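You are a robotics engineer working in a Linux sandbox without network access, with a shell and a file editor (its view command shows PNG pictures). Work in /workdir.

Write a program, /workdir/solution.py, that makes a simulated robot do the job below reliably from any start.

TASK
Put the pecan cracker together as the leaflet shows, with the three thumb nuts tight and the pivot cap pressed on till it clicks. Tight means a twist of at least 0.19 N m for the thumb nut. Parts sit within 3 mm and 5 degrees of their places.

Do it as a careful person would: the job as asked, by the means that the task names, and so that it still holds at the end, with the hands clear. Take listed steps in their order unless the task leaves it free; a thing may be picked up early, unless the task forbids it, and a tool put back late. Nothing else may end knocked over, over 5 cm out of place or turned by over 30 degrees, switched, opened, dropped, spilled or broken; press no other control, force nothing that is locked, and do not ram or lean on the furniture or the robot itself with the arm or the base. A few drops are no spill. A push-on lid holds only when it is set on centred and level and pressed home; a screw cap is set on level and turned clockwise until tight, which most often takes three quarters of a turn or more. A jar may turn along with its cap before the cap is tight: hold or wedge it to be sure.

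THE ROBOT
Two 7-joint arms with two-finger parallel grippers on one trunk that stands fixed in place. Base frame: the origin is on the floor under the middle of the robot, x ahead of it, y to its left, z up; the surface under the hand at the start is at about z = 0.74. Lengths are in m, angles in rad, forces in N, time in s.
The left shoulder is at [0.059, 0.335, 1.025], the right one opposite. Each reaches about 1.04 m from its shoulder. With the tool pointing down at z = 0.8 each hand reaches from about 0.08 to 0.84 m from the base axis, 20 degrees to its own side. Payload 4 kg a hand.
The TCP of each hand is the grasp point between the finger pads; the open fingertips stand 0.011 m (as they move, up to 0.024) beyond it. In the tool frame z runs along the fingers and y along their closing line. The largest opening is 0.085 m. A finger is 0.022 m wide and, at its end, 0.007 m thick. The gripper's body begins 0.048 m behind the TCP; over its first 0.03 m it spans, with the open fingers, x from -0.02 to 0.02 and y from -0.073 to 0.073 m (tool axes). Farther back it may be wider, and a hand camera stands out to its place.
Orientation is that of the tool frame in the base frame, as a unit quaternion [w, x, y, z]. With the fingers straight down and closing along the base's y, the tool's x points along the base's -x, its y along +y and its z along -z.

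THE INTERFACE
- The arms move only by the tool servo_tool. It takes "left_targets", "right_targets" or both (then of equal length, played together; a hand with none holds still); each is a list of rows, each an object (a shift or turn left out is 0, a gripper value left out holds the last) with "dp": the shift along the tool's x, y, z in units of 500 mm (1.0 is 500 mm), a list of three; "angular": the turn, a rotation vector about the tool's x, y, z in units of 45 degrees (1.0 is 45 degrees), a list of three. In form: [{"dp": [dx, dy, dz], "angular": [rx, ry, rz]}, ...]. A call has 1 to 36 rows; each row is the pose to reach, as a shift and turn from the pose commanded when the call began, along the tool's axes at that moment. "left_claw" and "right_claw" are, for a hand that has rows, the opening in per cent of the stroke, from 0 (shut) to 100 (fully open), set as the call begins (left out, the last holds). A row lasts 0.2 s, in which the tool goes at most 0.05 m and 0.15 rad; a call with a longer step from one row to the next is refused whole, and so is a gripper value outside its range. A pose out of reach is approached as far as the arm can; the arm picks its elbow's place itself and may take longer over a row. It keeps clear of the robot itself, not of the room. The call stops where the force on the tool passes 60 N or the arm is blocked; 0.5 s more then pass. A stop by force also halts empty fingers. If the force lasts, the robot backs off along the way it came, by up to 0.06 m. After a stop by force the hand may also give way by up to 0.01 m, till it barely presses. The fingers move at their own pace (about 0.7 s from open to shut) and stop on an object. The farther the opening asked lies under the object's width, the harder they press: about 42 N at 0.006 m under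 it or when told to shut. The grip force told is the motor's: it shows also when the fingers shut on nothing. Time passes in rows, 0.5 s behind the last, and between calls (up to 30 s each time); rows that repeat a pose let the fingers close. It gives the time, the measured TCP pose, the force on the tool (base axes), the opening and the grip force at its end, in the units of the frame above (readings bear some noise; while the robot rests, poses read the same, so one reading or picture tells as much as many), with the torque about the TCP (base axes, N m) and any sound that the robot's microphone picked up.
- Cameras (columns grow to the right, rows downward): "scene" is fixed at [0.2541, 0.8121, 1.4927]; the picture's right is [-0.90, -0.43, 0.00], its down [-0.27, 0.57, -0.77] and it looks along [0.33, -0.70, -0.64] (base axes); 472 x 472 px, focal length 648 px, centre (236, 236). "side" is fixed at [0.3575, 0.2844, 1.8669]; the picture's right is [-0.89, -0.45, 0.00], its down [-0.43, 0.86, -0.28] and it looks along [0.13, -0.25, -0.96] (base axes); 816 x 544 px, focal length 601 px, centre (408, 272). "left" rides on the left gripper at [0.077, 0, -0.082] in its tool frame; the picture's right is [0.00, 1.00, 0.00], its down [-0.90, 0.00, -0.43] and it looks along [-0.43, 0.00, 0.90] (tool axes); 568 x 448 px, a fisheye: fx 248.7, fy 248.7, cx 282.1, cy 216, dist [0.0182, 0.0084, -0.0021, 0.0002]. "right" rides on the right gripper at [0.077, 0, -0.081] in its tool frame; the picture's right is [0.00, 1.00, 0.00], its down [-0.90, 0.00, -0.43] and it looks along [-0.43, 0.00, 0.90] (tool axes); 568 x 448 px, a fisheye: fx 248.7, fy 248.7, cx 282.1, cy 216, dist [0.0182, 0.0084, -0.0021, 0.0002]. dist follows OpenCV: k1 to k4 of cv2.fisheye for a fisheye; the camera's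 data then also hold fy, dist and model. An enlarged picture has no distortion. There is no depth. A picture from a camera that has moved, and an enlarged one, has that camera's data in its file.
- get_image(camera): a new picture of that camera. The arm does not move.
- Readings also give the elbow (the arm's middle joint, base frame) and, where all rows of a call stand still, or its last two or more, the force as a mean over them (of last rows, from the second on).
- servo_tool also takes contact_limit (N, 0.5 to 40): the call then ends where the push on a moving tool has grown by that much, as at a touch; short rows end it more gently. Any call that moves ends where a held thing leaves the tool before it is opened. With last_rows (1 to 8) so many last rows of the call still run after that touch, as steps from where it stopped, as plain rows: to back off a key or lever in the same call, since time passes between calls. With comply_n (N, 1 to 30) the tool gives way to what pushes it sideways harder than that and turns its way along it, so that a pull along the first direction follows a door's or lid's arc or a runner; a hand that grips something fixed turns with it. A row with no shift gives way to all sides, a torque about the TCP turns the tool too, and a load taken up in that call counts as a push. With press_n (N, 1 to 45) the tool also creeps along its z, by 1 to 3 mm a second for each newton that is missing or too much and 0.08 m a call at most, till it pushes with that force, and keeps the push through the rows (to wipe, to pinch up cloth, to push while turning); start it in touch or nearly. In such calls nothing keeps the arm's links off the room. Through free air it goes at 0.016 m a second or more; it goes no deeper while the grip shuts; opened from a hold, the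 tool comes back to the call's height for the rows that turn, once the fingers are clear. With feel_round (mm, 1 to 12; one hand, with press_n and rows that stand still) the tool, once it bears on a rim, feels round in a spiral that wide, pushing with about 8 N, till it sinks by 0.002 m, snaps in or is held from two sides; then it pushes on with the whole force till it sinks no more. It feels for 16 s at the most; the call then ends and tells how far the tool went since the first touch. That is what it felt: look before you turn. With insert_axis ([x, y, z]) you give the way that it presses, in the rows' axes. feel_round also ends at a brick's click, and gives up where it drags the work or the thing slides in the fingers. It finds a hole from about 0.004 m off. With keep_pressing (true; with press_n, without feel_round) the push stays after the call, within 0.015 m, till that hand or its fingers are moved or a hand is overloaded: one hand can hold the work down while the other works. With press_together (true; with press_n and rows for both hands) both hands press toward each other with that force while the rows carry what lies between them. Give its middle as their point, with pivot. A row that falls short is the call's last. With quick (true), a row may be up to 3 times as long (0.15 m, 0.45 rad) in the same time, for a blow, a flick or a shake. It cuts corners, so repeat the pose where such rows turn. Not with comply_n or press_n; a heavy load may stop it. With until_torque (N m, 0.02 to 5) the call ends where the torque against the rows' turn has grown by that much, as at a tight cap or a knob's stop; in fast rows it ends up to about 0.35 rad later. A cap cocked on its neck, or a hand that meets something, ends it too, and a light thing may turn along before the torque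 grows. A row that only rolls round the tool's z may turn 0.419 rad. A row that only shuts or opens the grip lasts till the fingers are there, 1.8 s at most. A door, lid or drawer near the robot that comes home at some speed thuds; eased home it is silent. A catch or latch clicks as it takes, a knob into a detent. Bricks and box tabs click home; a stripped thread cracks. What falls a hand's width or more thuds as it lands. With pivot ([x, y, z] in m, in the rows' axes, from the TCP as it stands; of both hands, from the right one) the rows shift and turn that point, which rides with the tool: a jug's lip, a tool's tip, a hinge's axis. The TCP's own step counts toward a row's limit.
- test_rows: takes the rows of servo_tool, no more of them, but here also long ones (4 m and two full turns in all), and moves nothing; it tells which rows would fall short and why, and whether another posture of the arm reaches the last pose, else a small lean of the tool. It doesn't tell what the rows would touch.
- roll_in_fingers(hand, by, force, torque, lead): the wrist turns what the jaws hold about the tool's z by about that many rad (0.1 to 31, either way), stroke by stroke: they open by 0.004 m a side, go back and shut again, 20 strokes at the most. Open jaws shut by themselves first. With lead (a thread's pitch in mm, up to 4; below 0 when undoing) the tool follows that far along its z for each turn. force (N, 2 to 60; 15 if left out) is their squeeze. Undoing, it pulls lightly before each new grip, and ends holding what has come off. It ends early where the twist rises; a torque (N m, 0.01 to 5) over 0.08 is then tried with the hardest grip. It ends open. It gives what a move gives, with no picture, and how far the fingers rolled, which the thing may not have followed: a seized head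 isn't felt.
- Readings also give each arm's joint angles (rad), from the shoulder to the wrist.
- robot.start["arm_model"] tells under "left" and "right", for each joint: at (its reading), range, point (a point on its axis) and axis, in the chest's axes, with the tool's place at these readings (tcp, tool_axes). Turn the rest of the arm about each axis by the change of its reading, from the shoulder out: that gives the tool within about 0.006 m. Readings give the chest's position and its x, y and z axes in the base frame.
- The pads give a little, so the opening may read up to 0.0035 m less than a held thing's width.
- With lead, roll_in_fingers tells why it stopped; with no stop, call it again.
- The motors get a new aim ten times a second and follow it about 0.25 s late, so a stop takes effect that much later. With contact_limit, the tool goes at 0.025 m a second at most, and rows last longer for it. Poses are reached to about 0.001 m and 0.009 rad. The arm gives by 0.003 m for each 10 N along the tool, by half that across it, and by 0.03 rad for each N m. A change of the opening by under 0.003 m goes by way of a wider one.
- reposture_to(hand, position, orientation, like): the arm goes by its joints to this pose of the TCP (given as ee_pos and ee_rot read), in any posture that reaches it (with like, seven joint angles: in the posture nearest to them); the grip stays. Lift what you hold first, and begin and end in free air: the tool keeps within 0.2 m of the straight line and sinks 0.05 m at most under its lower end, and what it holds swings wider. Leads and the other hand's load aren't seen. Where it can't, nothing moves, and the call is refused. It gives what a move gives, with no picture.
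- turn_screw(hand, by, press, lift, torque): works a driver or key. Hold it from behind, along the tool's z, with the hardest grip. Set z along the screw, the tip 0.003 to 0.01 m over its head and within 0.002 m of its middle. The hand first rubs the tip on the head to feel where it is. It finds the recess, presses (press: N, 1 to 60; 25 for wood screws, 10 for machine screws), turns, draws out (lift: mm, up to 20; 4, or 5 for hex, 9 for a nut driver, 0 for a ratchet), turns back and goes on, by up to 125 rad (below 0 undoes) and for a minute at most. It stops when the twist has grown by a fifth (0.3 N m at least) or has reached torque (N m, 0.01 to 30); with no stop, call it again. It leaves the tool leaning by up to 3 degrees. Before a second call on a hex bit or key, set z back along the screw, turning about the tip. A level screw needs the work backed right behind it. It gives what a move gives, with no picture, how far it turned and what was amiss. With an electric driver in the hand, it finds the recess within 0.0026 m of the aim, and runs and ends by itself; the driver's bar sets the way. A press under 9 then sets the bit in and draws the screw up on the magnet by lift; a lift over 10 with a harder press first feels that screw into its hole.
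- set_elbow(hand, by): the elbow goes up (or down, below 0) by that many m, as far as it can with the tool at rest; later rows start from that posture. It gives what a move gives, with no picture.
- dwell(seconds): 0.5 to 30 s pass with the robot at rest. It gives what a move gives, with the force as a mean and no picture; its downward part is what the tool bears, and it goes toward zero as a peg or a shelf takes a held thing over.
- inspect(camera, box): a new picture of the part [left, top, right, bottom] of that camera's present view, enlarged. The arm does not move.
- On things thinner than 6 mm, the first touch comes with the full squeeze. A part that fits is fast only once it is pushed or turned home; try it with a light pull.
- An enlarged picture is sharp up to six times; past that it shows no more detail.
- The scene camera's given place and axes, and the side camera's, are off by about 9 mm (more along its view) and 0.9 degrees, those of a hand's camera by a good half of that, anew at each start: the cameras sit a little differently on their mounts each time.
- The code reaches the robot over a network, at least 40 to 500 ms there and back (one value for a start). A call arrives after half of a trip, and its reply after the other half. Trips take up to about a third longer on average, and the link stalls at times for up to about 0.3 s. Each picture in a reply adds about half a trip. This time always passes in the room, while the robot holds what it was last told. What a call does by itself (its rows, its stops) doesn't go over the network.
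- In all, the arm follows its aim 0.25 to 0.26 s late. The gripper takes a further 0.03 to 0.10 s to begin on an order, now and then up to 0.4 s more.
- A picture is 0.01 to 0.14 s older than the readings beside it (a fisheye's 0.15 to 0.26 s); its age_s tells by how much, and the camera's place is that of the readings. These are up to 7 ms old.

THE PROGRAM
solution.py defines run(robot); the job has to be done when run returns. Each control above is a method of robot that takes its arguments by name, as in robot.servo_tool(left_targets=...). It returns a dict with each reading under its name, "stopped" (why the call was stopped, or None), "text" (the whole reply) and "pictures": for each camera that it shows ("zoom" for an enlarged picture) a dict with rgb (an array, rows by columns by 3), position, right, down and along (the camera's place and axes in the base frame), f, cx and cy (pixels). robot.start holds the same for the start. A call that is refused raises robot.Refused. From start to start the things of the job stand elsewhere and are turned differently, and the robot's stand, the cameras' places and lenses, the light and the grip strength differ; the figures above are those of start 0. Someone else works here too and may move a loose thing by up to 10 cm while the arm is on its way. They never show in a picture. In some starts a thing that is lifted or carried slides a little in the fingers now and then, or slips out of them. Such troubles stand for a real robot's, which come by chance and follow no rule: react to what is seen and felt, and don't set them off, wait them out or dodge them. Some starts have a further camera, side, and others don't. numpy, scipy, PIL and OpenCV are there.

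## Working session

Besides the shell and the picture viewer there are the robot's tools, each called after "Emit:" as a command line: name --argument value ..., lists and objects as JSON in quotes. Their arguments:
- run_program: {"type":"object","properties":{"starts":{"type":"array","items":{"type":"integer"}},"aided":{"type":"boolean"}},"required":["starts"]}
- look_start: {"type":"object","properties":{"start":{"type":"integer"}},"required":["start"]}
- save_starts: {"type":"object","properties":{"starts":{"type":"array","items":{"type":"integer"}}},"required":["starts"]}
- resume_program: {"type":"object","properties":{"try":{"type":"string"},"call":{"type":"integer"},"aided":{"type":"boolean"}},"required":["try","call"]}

Start 0 reads:
t: 0.0
left_ee_pos: [0.5002, 0.212, 0.9967]
left_ee_rot: [0.0, 0.0, 1.0, 0.0]
left_force: [0.4, -0.1, 0.2]
left_ft_torque: [0.04, 0.0, 0.0]
left_opening: 0.0852
left_grip_force: 0.1
left_joint angles: [-0.168, 0.473, -0.654, 1.511, 0.295, 1.258, 2.616]
left_elbow: [0.2452, 0.3677, 1.4001]
right_ee_pos: [0.4927, -0.2297, 1.0466]
right_ee_rot: [0.001, 0.0, 1.0, 0.0]
right_force: [1.5, -0.4, -0.2]
right_ft_torque: [-0.02, 0.0, 0.0]
right_opening: 0.0852
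right_grip_force: 0.0
right_joint angles: [-0.452, 0.569, -1.161, 1.429, 0.52, 1.475, 2.445]
right_elbow: [0.2545, -0.4357, 1.3802]
chest position: [0.0001, -0.0001, 1.0249]
chest axes: [[1.0, 0.0004, 0.0], [-0.0004, 1.0, 0.0], [0.0, 0.0, 1.0]]
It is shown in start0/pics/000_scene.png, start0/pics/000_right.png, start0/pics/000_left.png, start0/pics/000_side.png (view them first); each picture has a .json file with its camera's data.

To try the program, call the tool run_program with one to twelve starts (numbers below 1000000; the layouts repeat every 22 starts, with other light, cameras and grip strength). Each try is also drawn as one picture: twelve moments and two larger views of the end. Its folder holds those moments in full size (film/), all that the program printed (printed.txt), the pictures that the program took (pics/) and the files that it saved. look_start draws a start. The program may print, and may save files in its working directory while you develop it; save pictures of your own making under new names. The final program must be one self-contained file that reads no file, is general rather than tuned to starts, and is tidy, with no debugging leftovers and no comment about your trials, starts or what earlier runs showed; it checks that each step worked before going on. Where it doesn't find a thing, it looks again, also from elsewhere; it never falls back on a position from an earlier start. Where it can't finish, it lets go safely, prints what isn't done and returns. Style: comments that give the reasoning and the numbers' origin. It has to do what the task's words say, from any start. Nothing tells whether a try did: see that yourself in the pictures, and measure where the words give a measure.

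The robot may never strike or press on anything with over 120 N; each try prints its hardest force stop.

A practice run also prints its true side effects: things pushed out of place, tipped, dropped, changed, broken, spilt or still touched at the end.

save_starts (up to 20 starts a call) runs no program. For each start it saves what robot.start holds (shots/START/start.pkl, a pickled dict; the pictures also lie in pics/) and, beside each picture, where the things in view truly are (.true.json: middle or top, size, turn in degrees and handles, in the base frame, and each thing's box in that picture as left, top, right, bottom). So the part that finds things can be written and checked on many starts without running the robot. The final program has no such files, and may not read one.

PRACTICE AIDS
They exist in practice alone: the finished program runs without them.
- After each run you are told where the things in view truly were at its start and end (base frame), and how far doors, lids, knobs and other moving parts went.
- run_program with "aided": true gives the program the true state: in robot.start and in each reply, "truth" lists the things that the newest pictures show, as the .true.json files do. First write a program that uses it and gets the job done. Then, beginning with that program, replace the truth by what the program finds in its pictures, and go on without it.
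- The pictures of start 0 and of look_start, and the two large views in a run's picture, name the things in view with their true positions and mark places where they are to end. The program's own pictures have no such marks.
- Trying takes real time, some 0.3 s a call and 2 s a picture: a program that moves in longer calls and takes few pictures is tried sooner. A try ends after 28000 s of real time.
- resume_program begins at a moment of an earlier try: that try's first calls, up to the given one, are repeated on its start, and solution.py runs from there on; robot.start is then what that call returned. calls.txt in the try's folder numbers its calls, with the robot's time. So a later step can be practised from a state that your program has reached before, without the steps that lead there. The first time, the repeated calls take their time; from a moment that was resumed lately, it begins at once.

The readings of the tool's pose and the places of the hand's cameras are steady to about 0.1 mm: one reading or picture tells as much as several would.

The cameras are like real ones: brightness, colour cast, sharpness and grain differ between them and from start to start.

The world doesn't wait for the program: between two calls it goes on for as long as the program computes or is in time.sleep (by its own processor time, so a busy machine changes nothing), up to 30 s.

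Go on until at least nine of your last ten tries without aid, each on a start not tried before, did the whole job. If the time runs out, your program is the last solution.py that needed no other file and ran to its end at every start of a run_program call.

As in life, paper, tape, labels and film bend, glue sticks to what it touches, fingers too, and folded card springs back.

```bash
cd /workdir; ls -laR . | head -50; for f in start0/pics/*.json; do echo $f; cat $f; echo; done; nproc; free -g; python3 -c "import cv2, scipy, numpy; print(cv2.__version__, scipy.__version__, numpy.__version__)"; python3 --version; pip list 2>/dev/null
```

```text
.:
total 16
drwxr-xr-x  4 agent agent 4096 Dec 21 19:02 .
drwxr-xr-x 22 root  root  4096 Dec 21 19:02 ..
drwxr-xr-x  2 agent agent 4096 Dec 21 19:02 pics
drwxr-xr-x  3 agent agent 4096 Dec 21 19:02 start0

./pics:
total 8
drwxr-xr-x 2 agent agent 4096 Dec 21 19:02 .
drwxr-xr-x 4 agent agent 4096 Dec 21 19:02 ..

./start0:
total 12
drwxr-xr-x 3 agent agent 4096 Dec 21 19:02 .
drwxr-xr-x 4 agent agent 4096 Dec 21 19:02 ..
drwxr-xr-x 2 agent agent 4096 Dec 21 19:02 pics

./start0/pics:
total 1484
drwxr-xr-x 2 agent agent   4096 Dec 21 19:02 .
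drwxr-xr-x 3 agent agent   4096 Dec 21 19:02 ..
-rw-r--r-- 1 agent agent    268 Jan  1  1970 000_left.json
-rw-r--r-- 1 agent agent 303027 Jan  1  1970 000_left.png
-rw-r--r-- 1 agent agent    271 Jan  1  1970 000_right.json
-rw-r--r-- 1 agent agent 320604 Jan  1  1970 000_right.png
-rw-r--r-- 1 agent agent    198 Jan  1  1970 000_scene.json
-rw-r--r-- 1 agent agent 301391 Jan  1  1970 000_scene.png
-rw-r--r-- 1 agent agent    197 Jan  1  1970 000_side.json
-rw-r--r-- 1 agent agent 564447 Jan  1  1970 000_side.png
start0/pics/000_left.json
{"position": [0.4244, 0.212, 1.0782], "right": [-0.0, 1.0, 0.0012], "down": [0.9031, -0.0005, 0.4294], "along": [0.4294, 0.0011, -0.9031], "f": 248.7, "cx": 282.1, "cy": 216.0, "fy": 248.7, "dist": [0.0182, 0.0084, -0.0021, 0.0002], "model": "fisheye", "age_s": 0.212}
start0/pics/000_right.json
{"position": [0.4159, -0.2299, 1.1298], "right": [0.0012, 1.0, 0.0019], "down": [0.9024, -0.002, 0.4307], "along": [0.4307, 0.0012, -0.9024], "f": 248.7, "cx": 282.1, "cy": 216.0, "fy": 248.7, "dist": [0.0182, 0.0084, -0.0021, 0.0002], "model": "fisheye", "age_s": 0.248}
start0/pics/000_scene.json
{"position": [0.2541, 0.8121, 1.4927], "right": [-0.9032, -0.4293, 0.0], "down": [-0.2726, 0.5735, -0.7725], "along": [0.3317, -0.6977, -0.635], "f": 648.4, "cx": 236.0, "cy": 236.0, "age_s": 0.025}
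start0/pics/000_side.json
{"position": [0.3575, 0.2844, 1.8669], "right": [-0.8915, -0.453, 0.0], "down": [-0.435, 0.8561, -0.2791], "along": [0.1265, -0.2489, -0.9602], "f": 601.1, "cx": 408.0, "cy": 272.0, "age_s": 0.036}
2
               total        used        free      shared  buff/cache   available
Mem:               3           0           3           0           0           3
Swap:              0           0           0
4.12.0 1.16.1 2.3.5
Python 3.13.15
```

View /workdir/start0/pics/000_scene.png

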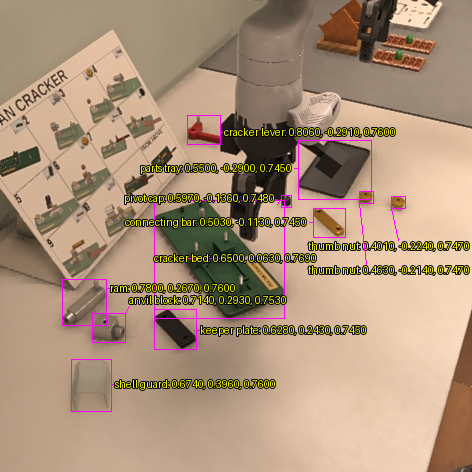

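View /workdir/start0/pics/000_right.png

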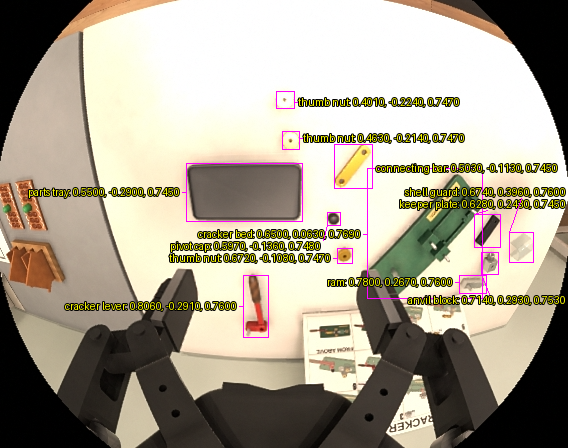

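View /workdir/start0/pics/000_left.png

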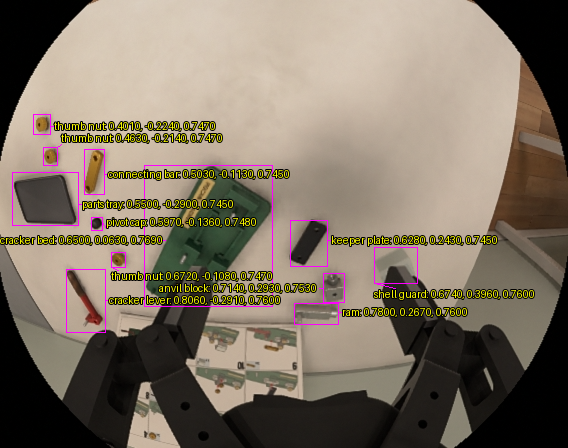

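View /workdir/start0/pics/000_side.png

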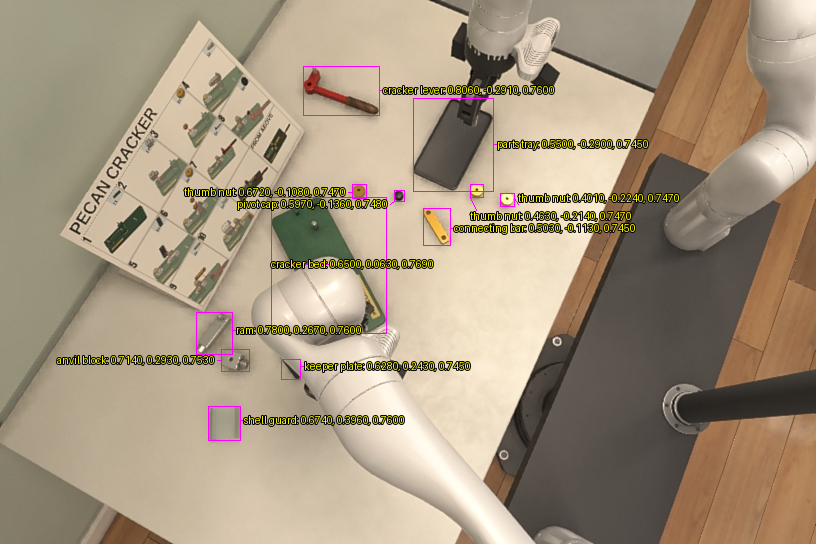

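Emit:
save_starts --starts '[0,1,2,3,4,5,6,7,8,9,10,11,12,13,14,15,16,17,18,19]'

```text
shots/0: start.pkl, pics/000_scene.true.json, pics/000_right.true.json, pics/000_left.true.json, pics/000_side.true.json
shots/1: start.pkl, pics/000_scene.true.json, pics/000_right.true.json, pics/000_left.true.json, pics/000_side.true.json
shots/2: start.pkl, pics/000_scene.true.json, pics/000_right.true.json, pics/000_left.true.json, pics/000_side.true.json
shots/3: start.pkl, pics/000_scene.true.json, pics/000_right.true.json, pics/000_left.true.json, pics/000_side.true.json
shots/4: start.pkl, pics/000_scene.true.json, pics/000_right.true.json, pics/000_left.true.json, pics/000_side.true.json
shots/5: start.pkl, pics/000_scene.true.json, pics/000_right.true.json, pics/000_left.true.json, pics/000_side.true.json
shots/6: start.pkl, pics/000_scene.true.json, pics/000_right.true.json, pics/000_left.true.json, pics/000_side.true.json
shots/7: start.pkl, pics/000_scene.true.json, pics/000_right.true.json, pics/000_left.true.json, pics/000_side.true.json
shots/8: start.pkl, pics/000_scene.true.json, pics/000_right.true.json, pics/000_left.true.json, pics/000_side.true.json
shots/9: start.pkl, pics/000_scene.true.json, pics/000_right.true.json, pics/000_left.true.json, pics/000_side.true.json
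shots/10: start.pkl, pics/000_scene.true.json, pics/000_right.true.json, pics/000_left.true.json, pics/000_side.true.json
shots/11: start.pkl, pics/000_scene.true.json, pics/000_right.true.json, pics/000_left.true.json, pics/000_side.true.json
shots/12: start.pkl, pics/000_scene.true.json, pics/000_right.true.json, pics/000_left.true.json, pics/000_side.true.json
shots/13: start.pkl, pics/000_scene.true.json, pics/000_right.true.json, pics/000_left.true.json, pics/000_side.true.json
shots/14: start.pkl, pics/000_scene.true.json, pics/000_right.true.json, pics/000_left.true.json, pics/000_side.true.json
shots/15: start.pkl, pics/000_scene.true.json, pics/000_right.true.json, pics/000_left.true.json, pics/000_side.true.json
shots/16: start.pkl, pics/000_scene.true.json, pics/000_right.true.json, pics/000_left.true.json, pics/000_side.true.json
shots/17: start.pkl, pics/000_scene.true.json, pics/000_right.true.json, pics/000_left.true.json, pics/000_side.true.json
shots/18: start.pkl, pics/000_scene.true.json, pics/000_right.true.json, pics/000_left.true.json, pics/000_side.true.json
shots/19: start.pkl, pics/000_scene.true.json, pics/000_right.true.json, pics/000_left.true.json, pics/000_side.true.json
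```

Emit:
save_starts --starts '[20,21]'

```text
shots/20: start.pkl, pics/000_scene.true.json, pics/000_right.true.json, pics/000_left.true.json, pics/000_side.true.json
shots/21: start.pkl, pics/000_scene.true.json, pics/000_right.true.json, pics/000_left.true.json, pics/000_side.true.json
```

```bash
cd /workdir; ls shots/0/pics; cat shots/0/pics/000_side.true.json; echo; python3 -c "
import pickle
d=pickle.load(open('shots/0/start.pkl','rb'))
for k,v in d.items():
    if k=='pictures':
        for c,p in v.items(): print(c,{a:(b if a!='rgb' else b.shape) for a,b in p.items()})
    else: print(k,':',v)
"; which gcc g++ cc clang; python3 -c "import numba" ; python3 -c "import matplotlib"; python3 -c "import sklearn"; python3 -c "import torch"; python3 -c "import mujoco"
```

```text
000_left.json
000_left.png
000_left.true.json
000_right.json
000_right.png
000_right.true.json
000_scene.json
000_scene.png
000_scene.true.json
000_side.json
000_side.png
000_side.true.json
{"time_s": 0.0, "things": [{"name": "cracker bed", "centre": [0.65, 0.063, 0.769], "size": [0.29, 0.112, 0.058], "yaw": -35.0, "tilt": 0, "foot_top_z": [0.74, 0.798], "box": [271, 197, 386, 333]}, {"name": "anvil block", "centre": [0.714, 0.293, 0.753], "size": [0.042, 0.03, 0.026], "yaw": -170.0, "tilt": 0, "foot_top_z": [0.74, 0.766], "box": [221, 349, 249, 371]}, {"name": "ram", "centre": [0.78, 0.267, 0.76], "size": [0.08, 0.02, 0.04], "yaw": -97.0, "tilt": 0, "foot_top_z": [0.74, 0.78], "box": [196, 312, 232, 354]}, {"name": "keeper plate", "centre": [0.628, 0.243, 0.745], "size": [0.028, 0.076, 0.01], "yaw": -116.0, "tilt": 0, "foot_top_z": [0.74, 0.75], "box": [281, 359, 300, 379]}, {"name": "cracker lever", "centre": [0.806, -0.291, 0.76], "size": [0.169, 0.052, 0.04], "yaw": -176.0, "tilt": 0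, "foot_top_z": [0.74, 0.78], "box": [303, 66, 379, 115]}, {"name": "connecting bar", "centre": [0.503, -0.113, 0.745], "size": [0.08, 0.019, 0.01], "yaw": -34.0, "tilt": 0, "foot_top_z": [0.74, 0.75], "box": [423, 208, 450, 245]}, {"name": "shell guard", "centre": [0.674, 0.396, 0.76], "size": [0.055, 0.046, 0.04], "yaw": -59.0, "tilt": 0, "foot_top_z": [0.74, 0.78], "box": [208, 406, 240, 440]}, {"name": "thumb nut", "centre": [0.672, -0.108, 0.747], "size": [0.026, 0.026, 0.015], "yaw": 39.0, "tilt": 0, "foot_top_z": [0.74, 0.755], "box": [352, 184, 366, 198]}, {"name": "thumb nut", "centre": [0.401, -0.224, 0.747], "size": [0.026, 0.026, 0.015], "yaw": 168.0, "tilt": 0, "foot_top_z": [0.74, 0.755], "box": [500, 193, 514, 206]}, {"name": "thumb nut", "centre": [0.463, -0.214, 0.747], "size": [0.026, 0.026, 0.015], "yaw": 15.0, "tilt": 0, "foot_top_z": [0.74, 0.755], "box": [470, 184, 483, 197]}, {"name": "pivot cap", "centre": [0.597, -0.136, 0.748], "size": [0.02, 0.02, 0.016], "yaw": 15.0, "tilt": 0, "foot_top_z": [0.74, 0.756], "box": [394, 190, 404, 201]}, {"name": "parts tray", "centre": [0.55, -0.29, 0.745], "size": [0.19, 0.1, 0.01], "yaw": -90.0, "tilt": 0, "foot_top_z": [0.74, 0.75], "box": [413, 98, 493, 191]}]}
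stopped : None
text : t: 0.0
left_ee_pos: [0.5002, 0.212, 0.9967]
left_ee_rot: [0.0, 0.0, 1.0, 0.0]
left_force: [0.4, -0.1, 0.2]
left_ft_torque: [0.04, 0.0, 0.0]
left_opening: 0.0852
left_grip_force: 0.1
left_joint angles: [-0.168, 0.473, -0.654, 1.511, 0.295, 1.258, 2.616]
left_elbow: [0.2452, 0.3677, 1.4001]
right_ee_pos: [0.4927, -0.2297, 1.0466]
right_ee_rot: [0.001, 0.0, 1.0, 0.0]
right_force: [1.5, -0.4, -0.2]
right_ft_torque: [-0.02, 0.0, 0.0]
right_opening: 0.0852
right_grip_force: 0.0
right_joint angles: [-0.452, 0.569, -1.161, 1.429, 0.52, 1.475, 2.445]
right_elbow: [0.2545, -0.4357, 1.3802]
chest position: [0.0001, -0.0001, 1.0249]
chest axes: [[1.0, 0.0004, 0.0], [-0.0004, 1.0, 0.0], [0.0, 0.0, 1.0]]
t : 0.0
left_ee_pos : [0.5002, 0.212, 0.9967]
left_ee_rot : [0.0, 0.0, 1.0, 0.0]
left_force : [0.4, -0.1, 0.2]
left_ft_torque : [0.04, 0.0, 0.0]
left_opening : 0.0852
left_grip_force : 0.1
left_joint angles : [-0.168, 0.473, -0.654, 1.511, 0.295, 1.258, 2.616]
left_elbow : [0.2452, 0.3677, 1.4001]
right_ee_pos : [0.4927, -0.2297, 1.0466]
right_ee_rot : [0.001, 0.0, 1.0, 0.0]
right_force : [1.5, -0.4, -0.2]
right_ft_torque : [-0.02, 0.0, 0.0]
right_opening : 0.0852
right_grip_force : 0.0
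right_joint angles : [-0.452, 0.569, -1.161, 1.429, 0.52, 1.475, 2.445]
right_elbow : [0.2545, -0.4357, 1.3802]
chest position : [0.0001, -0.0001, 1.0249]
chest axes : [[1.0, 0.0004, 0.0], [-0.0004, 1.0, 0.0], [0.0, 0.0, 1.0]]
scene {'position': array([0.2541, 0.8121, 1.4927]), 'right': array([-0.9032, -0.4293,  0.    ]), 'down': array([-0.2726,  0.5735, -0.7725]), 'along': array([ 0.3317, -0.6977, -0.635 ]), 'f': 648.4, 'cx': 236.0, 'cy': 236.0, 'age_s': 0.025, 'rgb': (472, 472, 3)}
right {'position': array([ 0.4159, -0.2299,  1.1298]), 'right': array([0.0012, 1.    , 0.0019]), 'down': array([ 0.9024, -0.002 ,  0.4307]), 'along': array([ 0.4307,  0.0012, -0.9024]), 'f': 248.7, 'cx': 282.1, 'cy': 216.0, 'fy': 248.7, 'dist': array([ 0.0182,  0.0084, -0.0021,  0.0002]), 'model': 'fisheye', 'age_s': 0.248, 'rgb': (448, 568, 3)}
left {'position': array([0.4244, 0.212 , 1.0782]), 'right': array([-0.    ,  1.    ,  0.0012]), 'down': array([ 9.031e-01, -5.000e-04,  4.294e-01]), 'along': array([ 0.4294,  0.0011, -0.9031]), 'f': 248.7, 'cx': 282.1, 'cy': 216.0, 'fy': 248.7, 'dist': array([ 0.0182,  0.0084, -0.0021,  0.0002]), 'model': 'fisheye', 'age_s': 0.212, 'rgb': (448, 568, 3)}
side {'position': array([0.3575, 0.2844, 1.8669]), 'right': array([-0.8915, -0.453 ,  0.    ]), 'down': array([-0.435 ,  0.8561, -0.2791]), 'along': array([ 0.1265, -0.2489, -0.9602]), 'f': 601.1, 'cx': 408.0, 'cy': 272.0, 'age_s': 0.036, 'rgb': (544, 816, 3)}
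arm_model : {'left': {'at': [-0.16685, 0.47264, -0.65432, 1.51093, 0.29548, 1.25821, 2.61555], 'range': [[-3.05433, 3.05433], [-2.19911, 2.19911], [-3.05433, 3.05433], [0.03491, 2.53073], [-3.05433, 3.05433], [-2.04204, 2.04204], [-3.05433, 3.05433]], 'point': [[0.06, 0.33, -0.1284], [0.0591, 0.3353, 0.0], [0.1525, 0.3575, 0.1873], [0.2444, 0.3679, 0.3764], [0.4134, 0.2628, 0.3141], [0.5005, 0.2121, 0.2815], [0.5004, 0.2119, 0.1141]], 'axis': [[0.0, 0.0, -1.0], [-0.1661, 0.9861, 0.0], [0.449, 0.0756, 0.8903], [0.4025, 0.8724, -0.2771], [0.8231, -0.4774, -0.3074], [0.5017, 0.865, -0.0001], [0.0, -0.0001, -1.0]], 'slides': [False, False, False, False, False, False, False], 'tcp': [0.5004, 0.2119, -0.028], 'tool_axes': [[-1.0, -0.0005, 0.0], [-0.0005, 1.0, -0.0001], [0.0, -0.0001, -1.0]]}, 'right': {'at': [-0.45204, 0.56898, -1.15995, 1.4289, 0.51976, 1.47533, 2.4459], 'range': [[-3.05433, 3.05433], [-2.19911, 2.19911], [-3.05433, 3.05433], [0.03491, 2.53073], [-3.05433, 3.05433], [-2.04204, 2.04204], [-3.05433, 3.05433]], 'point': [[0.06, -0.33, -0.1284], [0.0577, -0.3348, 0.0], [0.1568, -0.3901, 0.1772], [0.2555, -0.4352, 0.3576], [0.4115, -0.2978, 0.3412], [0.4924, -0.2301, 0.3312], [0.4925, -0.2299, 0.1638]], 'axis': [[0.0, 0.0, 1.0], [0.4368, 0.8996, 0.0], [-0.4847, 0.2353, -0.8424], [-0.5204, 0.6966, 0.494], [-0.7645, -0.6377, 0.0939], [-0.6406, 0.7679, -0.0005], [-0.0015, -0.0006, 1.0]], 'slides': [False, False, False, False, False, False, False], 'tcp': [0.4927, -0.2298, 0.0217], 'tool_axes': [[-1.0, 0.0005, -0.0015], [0.0005, 1.0, 0.0006], [0.0015, 0.0006, -1.0]]}}which: no gcc in (/usr/local/sbin:/usr/local/bin:/usr/sbin:/usr/bin:/sbin:/bin)
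which: no g++ in (/usr/local/sbin:/usr/local/bin:/usr/sbin:/usr/bin:/sbin:/bin)
which: no cc in (/usr/local/sbin:/usr/local/bin:/usr/sbin:/usr/bin:/sbin:/bin)
which: no clang in (/usr/local/sbin:/usr/local/bin:/usr/sbin:/usr/bin:/sbin:/bin)
Traceback (most recent call last):
  File "<string>", line 1, in <module>
    import numba
ModuleNotFoundError: No module named 'numba'
Traceback (most recent call last):
  File "<string>", line 1, in <module>
    import matplotlib
ModuleNotFoundError: No module named 'matplotlib'
Traceback (most recent call last):
  File "<string>", line 1, in <module>
    import sklearn
ModuleNotFoundError: No module named 'sklearn'
Traceback (most recent call last):
  File "<string>", line 1, in <module>
    import torch
ModuleNotFoundError: No module named 'torch'
```

```bash
cd /workdir; mkdir -p dev out; cat > dev/mont.py <<'E'
import sys, cv2, numpy as np
def mont(files, cols, scale, out, label=True):
    ims=[]
    for f in files:
        im=cv2.imread(f) if isinstance(f,str) else f
        if im is None: continue
        im=cv2.resize(im,None,fx=scale,fy=scale,interpolation=cv2.INTER_AREA if scale<1 else cv2.INTER_CUBIC)
        if label and isinstance(f,str): cv2.putText(im,f[-30:],(3,12),0,0.4,(255,0,255),1)
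        ims.append(im)
    h=max(i.shape[0] for i in ims); w=max(i.shape[1] for i in ims)
    rows=(len(ims)+cols-1)//cols
    M=np.zeros((rows*h,cols*w,3),np.uint8)
    for k,i in enumerate(ims): M[k//cols*h:k//cols*h+i.shape[0],k%cols*w:k%cols*w+i.shape[1]]=i
    cv2.imwrite(out,M)
if __name__=='__main__':
    mont(sys.argv[4:],int(sys.argv[2]),float(sys.argv[3]),sys.argv[1])
E
python3 dev/mont.py out/m1.png 4 0.6 $(for i in $(seq 0 11); do echo shots/$i/pics/000_side.png; done)
python3 dev/mont.py out/m2.png 4 0.6 $(for i in $(seq 12 21); do echo shots/$i/pics/000_side.png; done)
python3 - <<'E'
import json,glob,pickle
for s in range(22):
    d=pickle.load(open(f'shots/{s}/start.pkl','rb'))
    th={}
    for f in glob.glob(f'shots/{s}/pics/*.true.json'):
        for t in json.load(open(f))['things']:
            th[(t['name'],tuple(t['centre']))]=t
    print(s,d['left_ee_pos'],d['right_ee_pos'],d['chest position'],d['chest axes'][0])
    for k,t in sorted(th.items()): print('    ',t['name'],t['centre'],t['size'],t['yaw'],t['tilt'],t['foot_top_z'], {a:b for a,b in t.items() if a not in('name','centre','size','yaw','tilt','foot_top_z','box')} or '')
    if s>3: break
E
```

```text
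0 [0.5002, 0.212, 0.9967] [0.4927, -0.2297, 1.0466] [0.0001, -0.0001, 1.0249] [1.0, 0.0004, 0.0]
     anvil block [0.714, 0.293, 0.753] [0.042, 0.03, 0.026] -170.0 0 [0.74, 0.766] 
     connecting bar [0.503, -0.113, 0.745] [0.08, 0.019, 0.01] -34.0 0 [0.74, 0.75] 
     cracker bed [0.65, 0.063, 0.769] [0.29, 0.112, 0.058] -35.0 0 [0.74, 0.798] 
     cracker lever [0.806, -0.291, 0.76] [0.169, 0.052, 0.04] -176.0 0 [0.74, 0.78] 
     keeper plate [0.628, 0.243, 0.745] [0.028, 0.076, 0.01] -116.0 0 [0.74, 0.75] 
     parts tray [0.55, -0.29, 0.745] [0.19, 0.1, 0.01] -90.0 0 [0.74, 0.75] 
     pivot cap [0.597, -0.136, 0.748] [0.02, 0.02, 0.016] 15.0 0 [0.74, 0.756] 
     ram [0.78, 0.267, 0.76] [0.08, 0.02, 0.04] -97.0 0 [0.74, 0.78] 
     shell guard [0.674, 0.396, 0.76] [0.055, 0.046, 0.04] -59.0 0 [0.74, 0.78] 
     thumb nut [0.401, -0.224, 0.747] [0.026, 0.026, 0.015] 168.0 0 [0.74, 0.755] 
     thumb nut [0.463, -0.214, 0.747] [0.026, 0.026, 0.015] 15.0 0 [0.74, 0.755] 
     thumb nut [0.672, -0.108, 0.747] [0.026, 0.026, 0.015] 39.0 0 [0.74, 0.755] 
1 [0.5043, 0.2027, 1.045] [0.307, -0.5757, 1.0651] [-0.0001, 0.0001, 1.0249] [1.0, 0.0, 0.0]
     anvil block [0.574, 0.277, 0.753] [0.042, 0.03, 0.026] -167.0 0 [0.74, 0.766] 
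     connecting bar [0.476, -0.115, 0.745] [0.08, 0.019, 0.01] -118.0 0 [0.74, 0.75] 
     cracker bed [0.699, 0.019, 0.769] [0.29, 0.112, 0.058] -85.0 0 [0.74, 0.798] 
     cracker lever [0.752, -0.239, 0.76] [0.169, 0.052, 0.04] -83.0 0 [0.74, 0.78] 
     keeper plate [0.637, 0.37, 0.745] [0.028, 0.076, 0.01] 144.0 0 [0.74, 0.75] 
     pivot cap [0.66, -0.319, 0.748] [0.02, 0.02, 0.016] 56.0 0 [0.74, 0.756] 
     ram [0.894, 0.378, 0.76] [0.08, 0.02, 0.04] 128.0 0 [0.74, 0.78] 
     shell guard [0.786, 0.304, 0.76] [0.055, 0.046, 0.04] 94.0 0 [0.74, 0.78] 
     thumb nut [0.45, -0.295, 0.747] [0.026, 0.026, 0.015] 175.0 0 [0.74, 0.755] 
     thumb nut [0.592, -0.091, 0.747] [0.026, 0.026, 0.015] -50.0 0 [0.74, 0.755] 
     thumb nut [0.74, -0.387, 0.747] [0.026, 0.026, 0.015] 137.0 0 [0.74, 0.755] 
2 [0.5174, 0.1658, 0.9827] [0.4633, -0.2843, 1.0621] [0.0002, -0.0001, 1.0249] [1.0, 0.0004, 0.0]
     anvil block [0.819, 0.385, 0.753] [0.042, 0.03, 0.026] -150.0 0 [0.74, 0.766] 
     connecting bar [0.48, -0.429, 0.745] [0.08, 0.019, 0.01] 18.0 0 [0.74, 0.75] 
     cracker bed [0.639, -0.072, 0.769] [0.29, 0.112, 0.058] 176.0 0 [0.74, 0.798] 
     cracker lever [0.762, -0.338, 0.76] [0.169, 0.052, 0.04] -154.0 0 [0.74, 0.78] 
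     keeper plate [0.71, 0.207, 0.745] [0.028, 0.076, 0.01] 34.0 0 [0.74, 0.75] 
     parts tray [0.55, -0.29, 0.745] [0.19, 0.1, 0.01] -90.0 0 [0.74, 0.75] 
     pivot cap [0.715, -0.188, 0.748] [0.02, 0.02, 0.016] -46.0 0 [0.74, 0.756] 
     ram [0.674, 0.089, 0.76] [0.08, 0.02, 0.04] -107.0 0 [0.74, 0.78] 
     shell guard [0.723, 0.338, 0.76] [0.055, 0.046, 0.04] 96.0 0 [0.74, 0.78] 
     thumb nut [0.343, -0.174, 0.747] [0.026, 0.026, 0.015] 22.0 0 [0.74, 0.755] 
     thumb nut [0.428, -0.043, 0.747] [0.026, 0.026, 0.015] -87.0 0 [0.74, 0.755] 
     thumb nut [0.555, 0.043, 0.747] [0.026, 0.026, 0.015] -120.0 0 [0.74, 0.755] 
3 [0.4095, 0.2092, 1.0862] [0.4269, -0.1709, 1.0719] [0.0, 0.0, 1.0248] [1.0, 0.0004, 0.0]
     anvil block [0.458, 0.072, 0.753] [0.042, 0.03, 0.026] 89.0 0 [0.74, 0.766] 
     connecting bar [0.498, -0.08, 0.745] [0.08, 0.019, 0.01] 93.0 0 [0.74, 0.75] 
     cracker bed [0.648, 0.07, 0.769] [0.29, 0.112, 0.058] -87.0 0 [0.74, 0.798] 
     cracker lever [0.765, -0.015, 0.76] [0.169, 0.052, 0.04] -89.0 0 [0.74, 0.78] 
     keeper plate [0.719, 0.333, 0.745] [0.028, 0.076, 0.01] -137.0 0 [0.74, 0.75] 
     parts tray [0.55, -0.29, 0.745] [0.19, 0.1, 0.01] -90.0 0 [0.74, 0.75] 
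     pivot cap [0.407, -0.042, 0.748] [0.02, 0.02, 0.016] -63.0 0 [0.74, 0.756] 
     ram [0.554, 0.358, 0.76] [0.08, 0.02, 0.04] 103.0 0 [0.74, 0.78] 
     shell guard [0.506, 0.174, 0.76] [0.055, 0.046, 0.04] 142.0 0 [0.74, 0.78] 
     thumb nut [0.677, -0.162, 0.747] [0.026, 0.026, 0.015] -45.0 0 [0.74, 0.755] 
     thumb nut [0.745, -0.348, 0.747] [0.026, 0.026, 0.015] 72.0 0 [0.74, 0.755] 
     thumb nut [0.859, -0.215, 0.747] [0.026, 0.026, 0.015] -10.0 0 [0.74, 0.755] 
4 [0.4996, 0.2128, 0.9962] [0.5, -0.213, 1.0499] [0.0002, -0.0001, 1.0249] [1.0, 0.0004, 0.0]
     anvil block [0.488, 0.23, 0.753] [0.042, 0.03, 0.026] -27.0 0 [0.74, 0.766] 
     connecting bar [0.444, -0.26, 0.745] [0.08, 0.019, 0.01] 107.0 0 [0.74, 0.75] 
     cracker bed [0.66, 0.02, 0.769] [0.29, 0.112, 0.058] -90.0 0 [0.74, 0.798] 
     cracker lever [0.729, -0.227, 0.76] [0.169, 0.052, 0.04] -92.0 0 [0.74, 0.78] 
     keeper plate [0.897, 0.319, 0.745] [0.028, 0.076, 0.01] 74.0 0 [0.74, 0.75] 
     parts tray [0.55, -0.29, 0.745] [0.19, 0.1, 0.01] -90.0 0 [0.74, 0.75] 
     pivot cap [0.648, -0.315, 0.748] [0.02, 0.02, 0.016] -78.0 0 [0.74, 0.756] 
     ram [0.668, 0.299, 0.76] [0.08, 0.02, 0.04] 70.0 0 [0.74, 0.78] 
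     shell guard [0.425, 0.124, 0.76] [0.055, 0.046, 0.04] 84.0 0 [0.74, 0.78] 
     thumb nut [0.555, -0.025, 0.747] [0.026, 0.026, 0.015] 49.0 0 [0.74, 0.755] 
     thumb nut [0.587, -0.465, 0.747] [0.026, 0.026, 0.015] -5.0 0 [0.74, 0.755] 
     thumb nut [0.763, -0.022, 0.747] [0.026, 0.026, 0.015] -41.0 0 [0.74, 0.755] 
```

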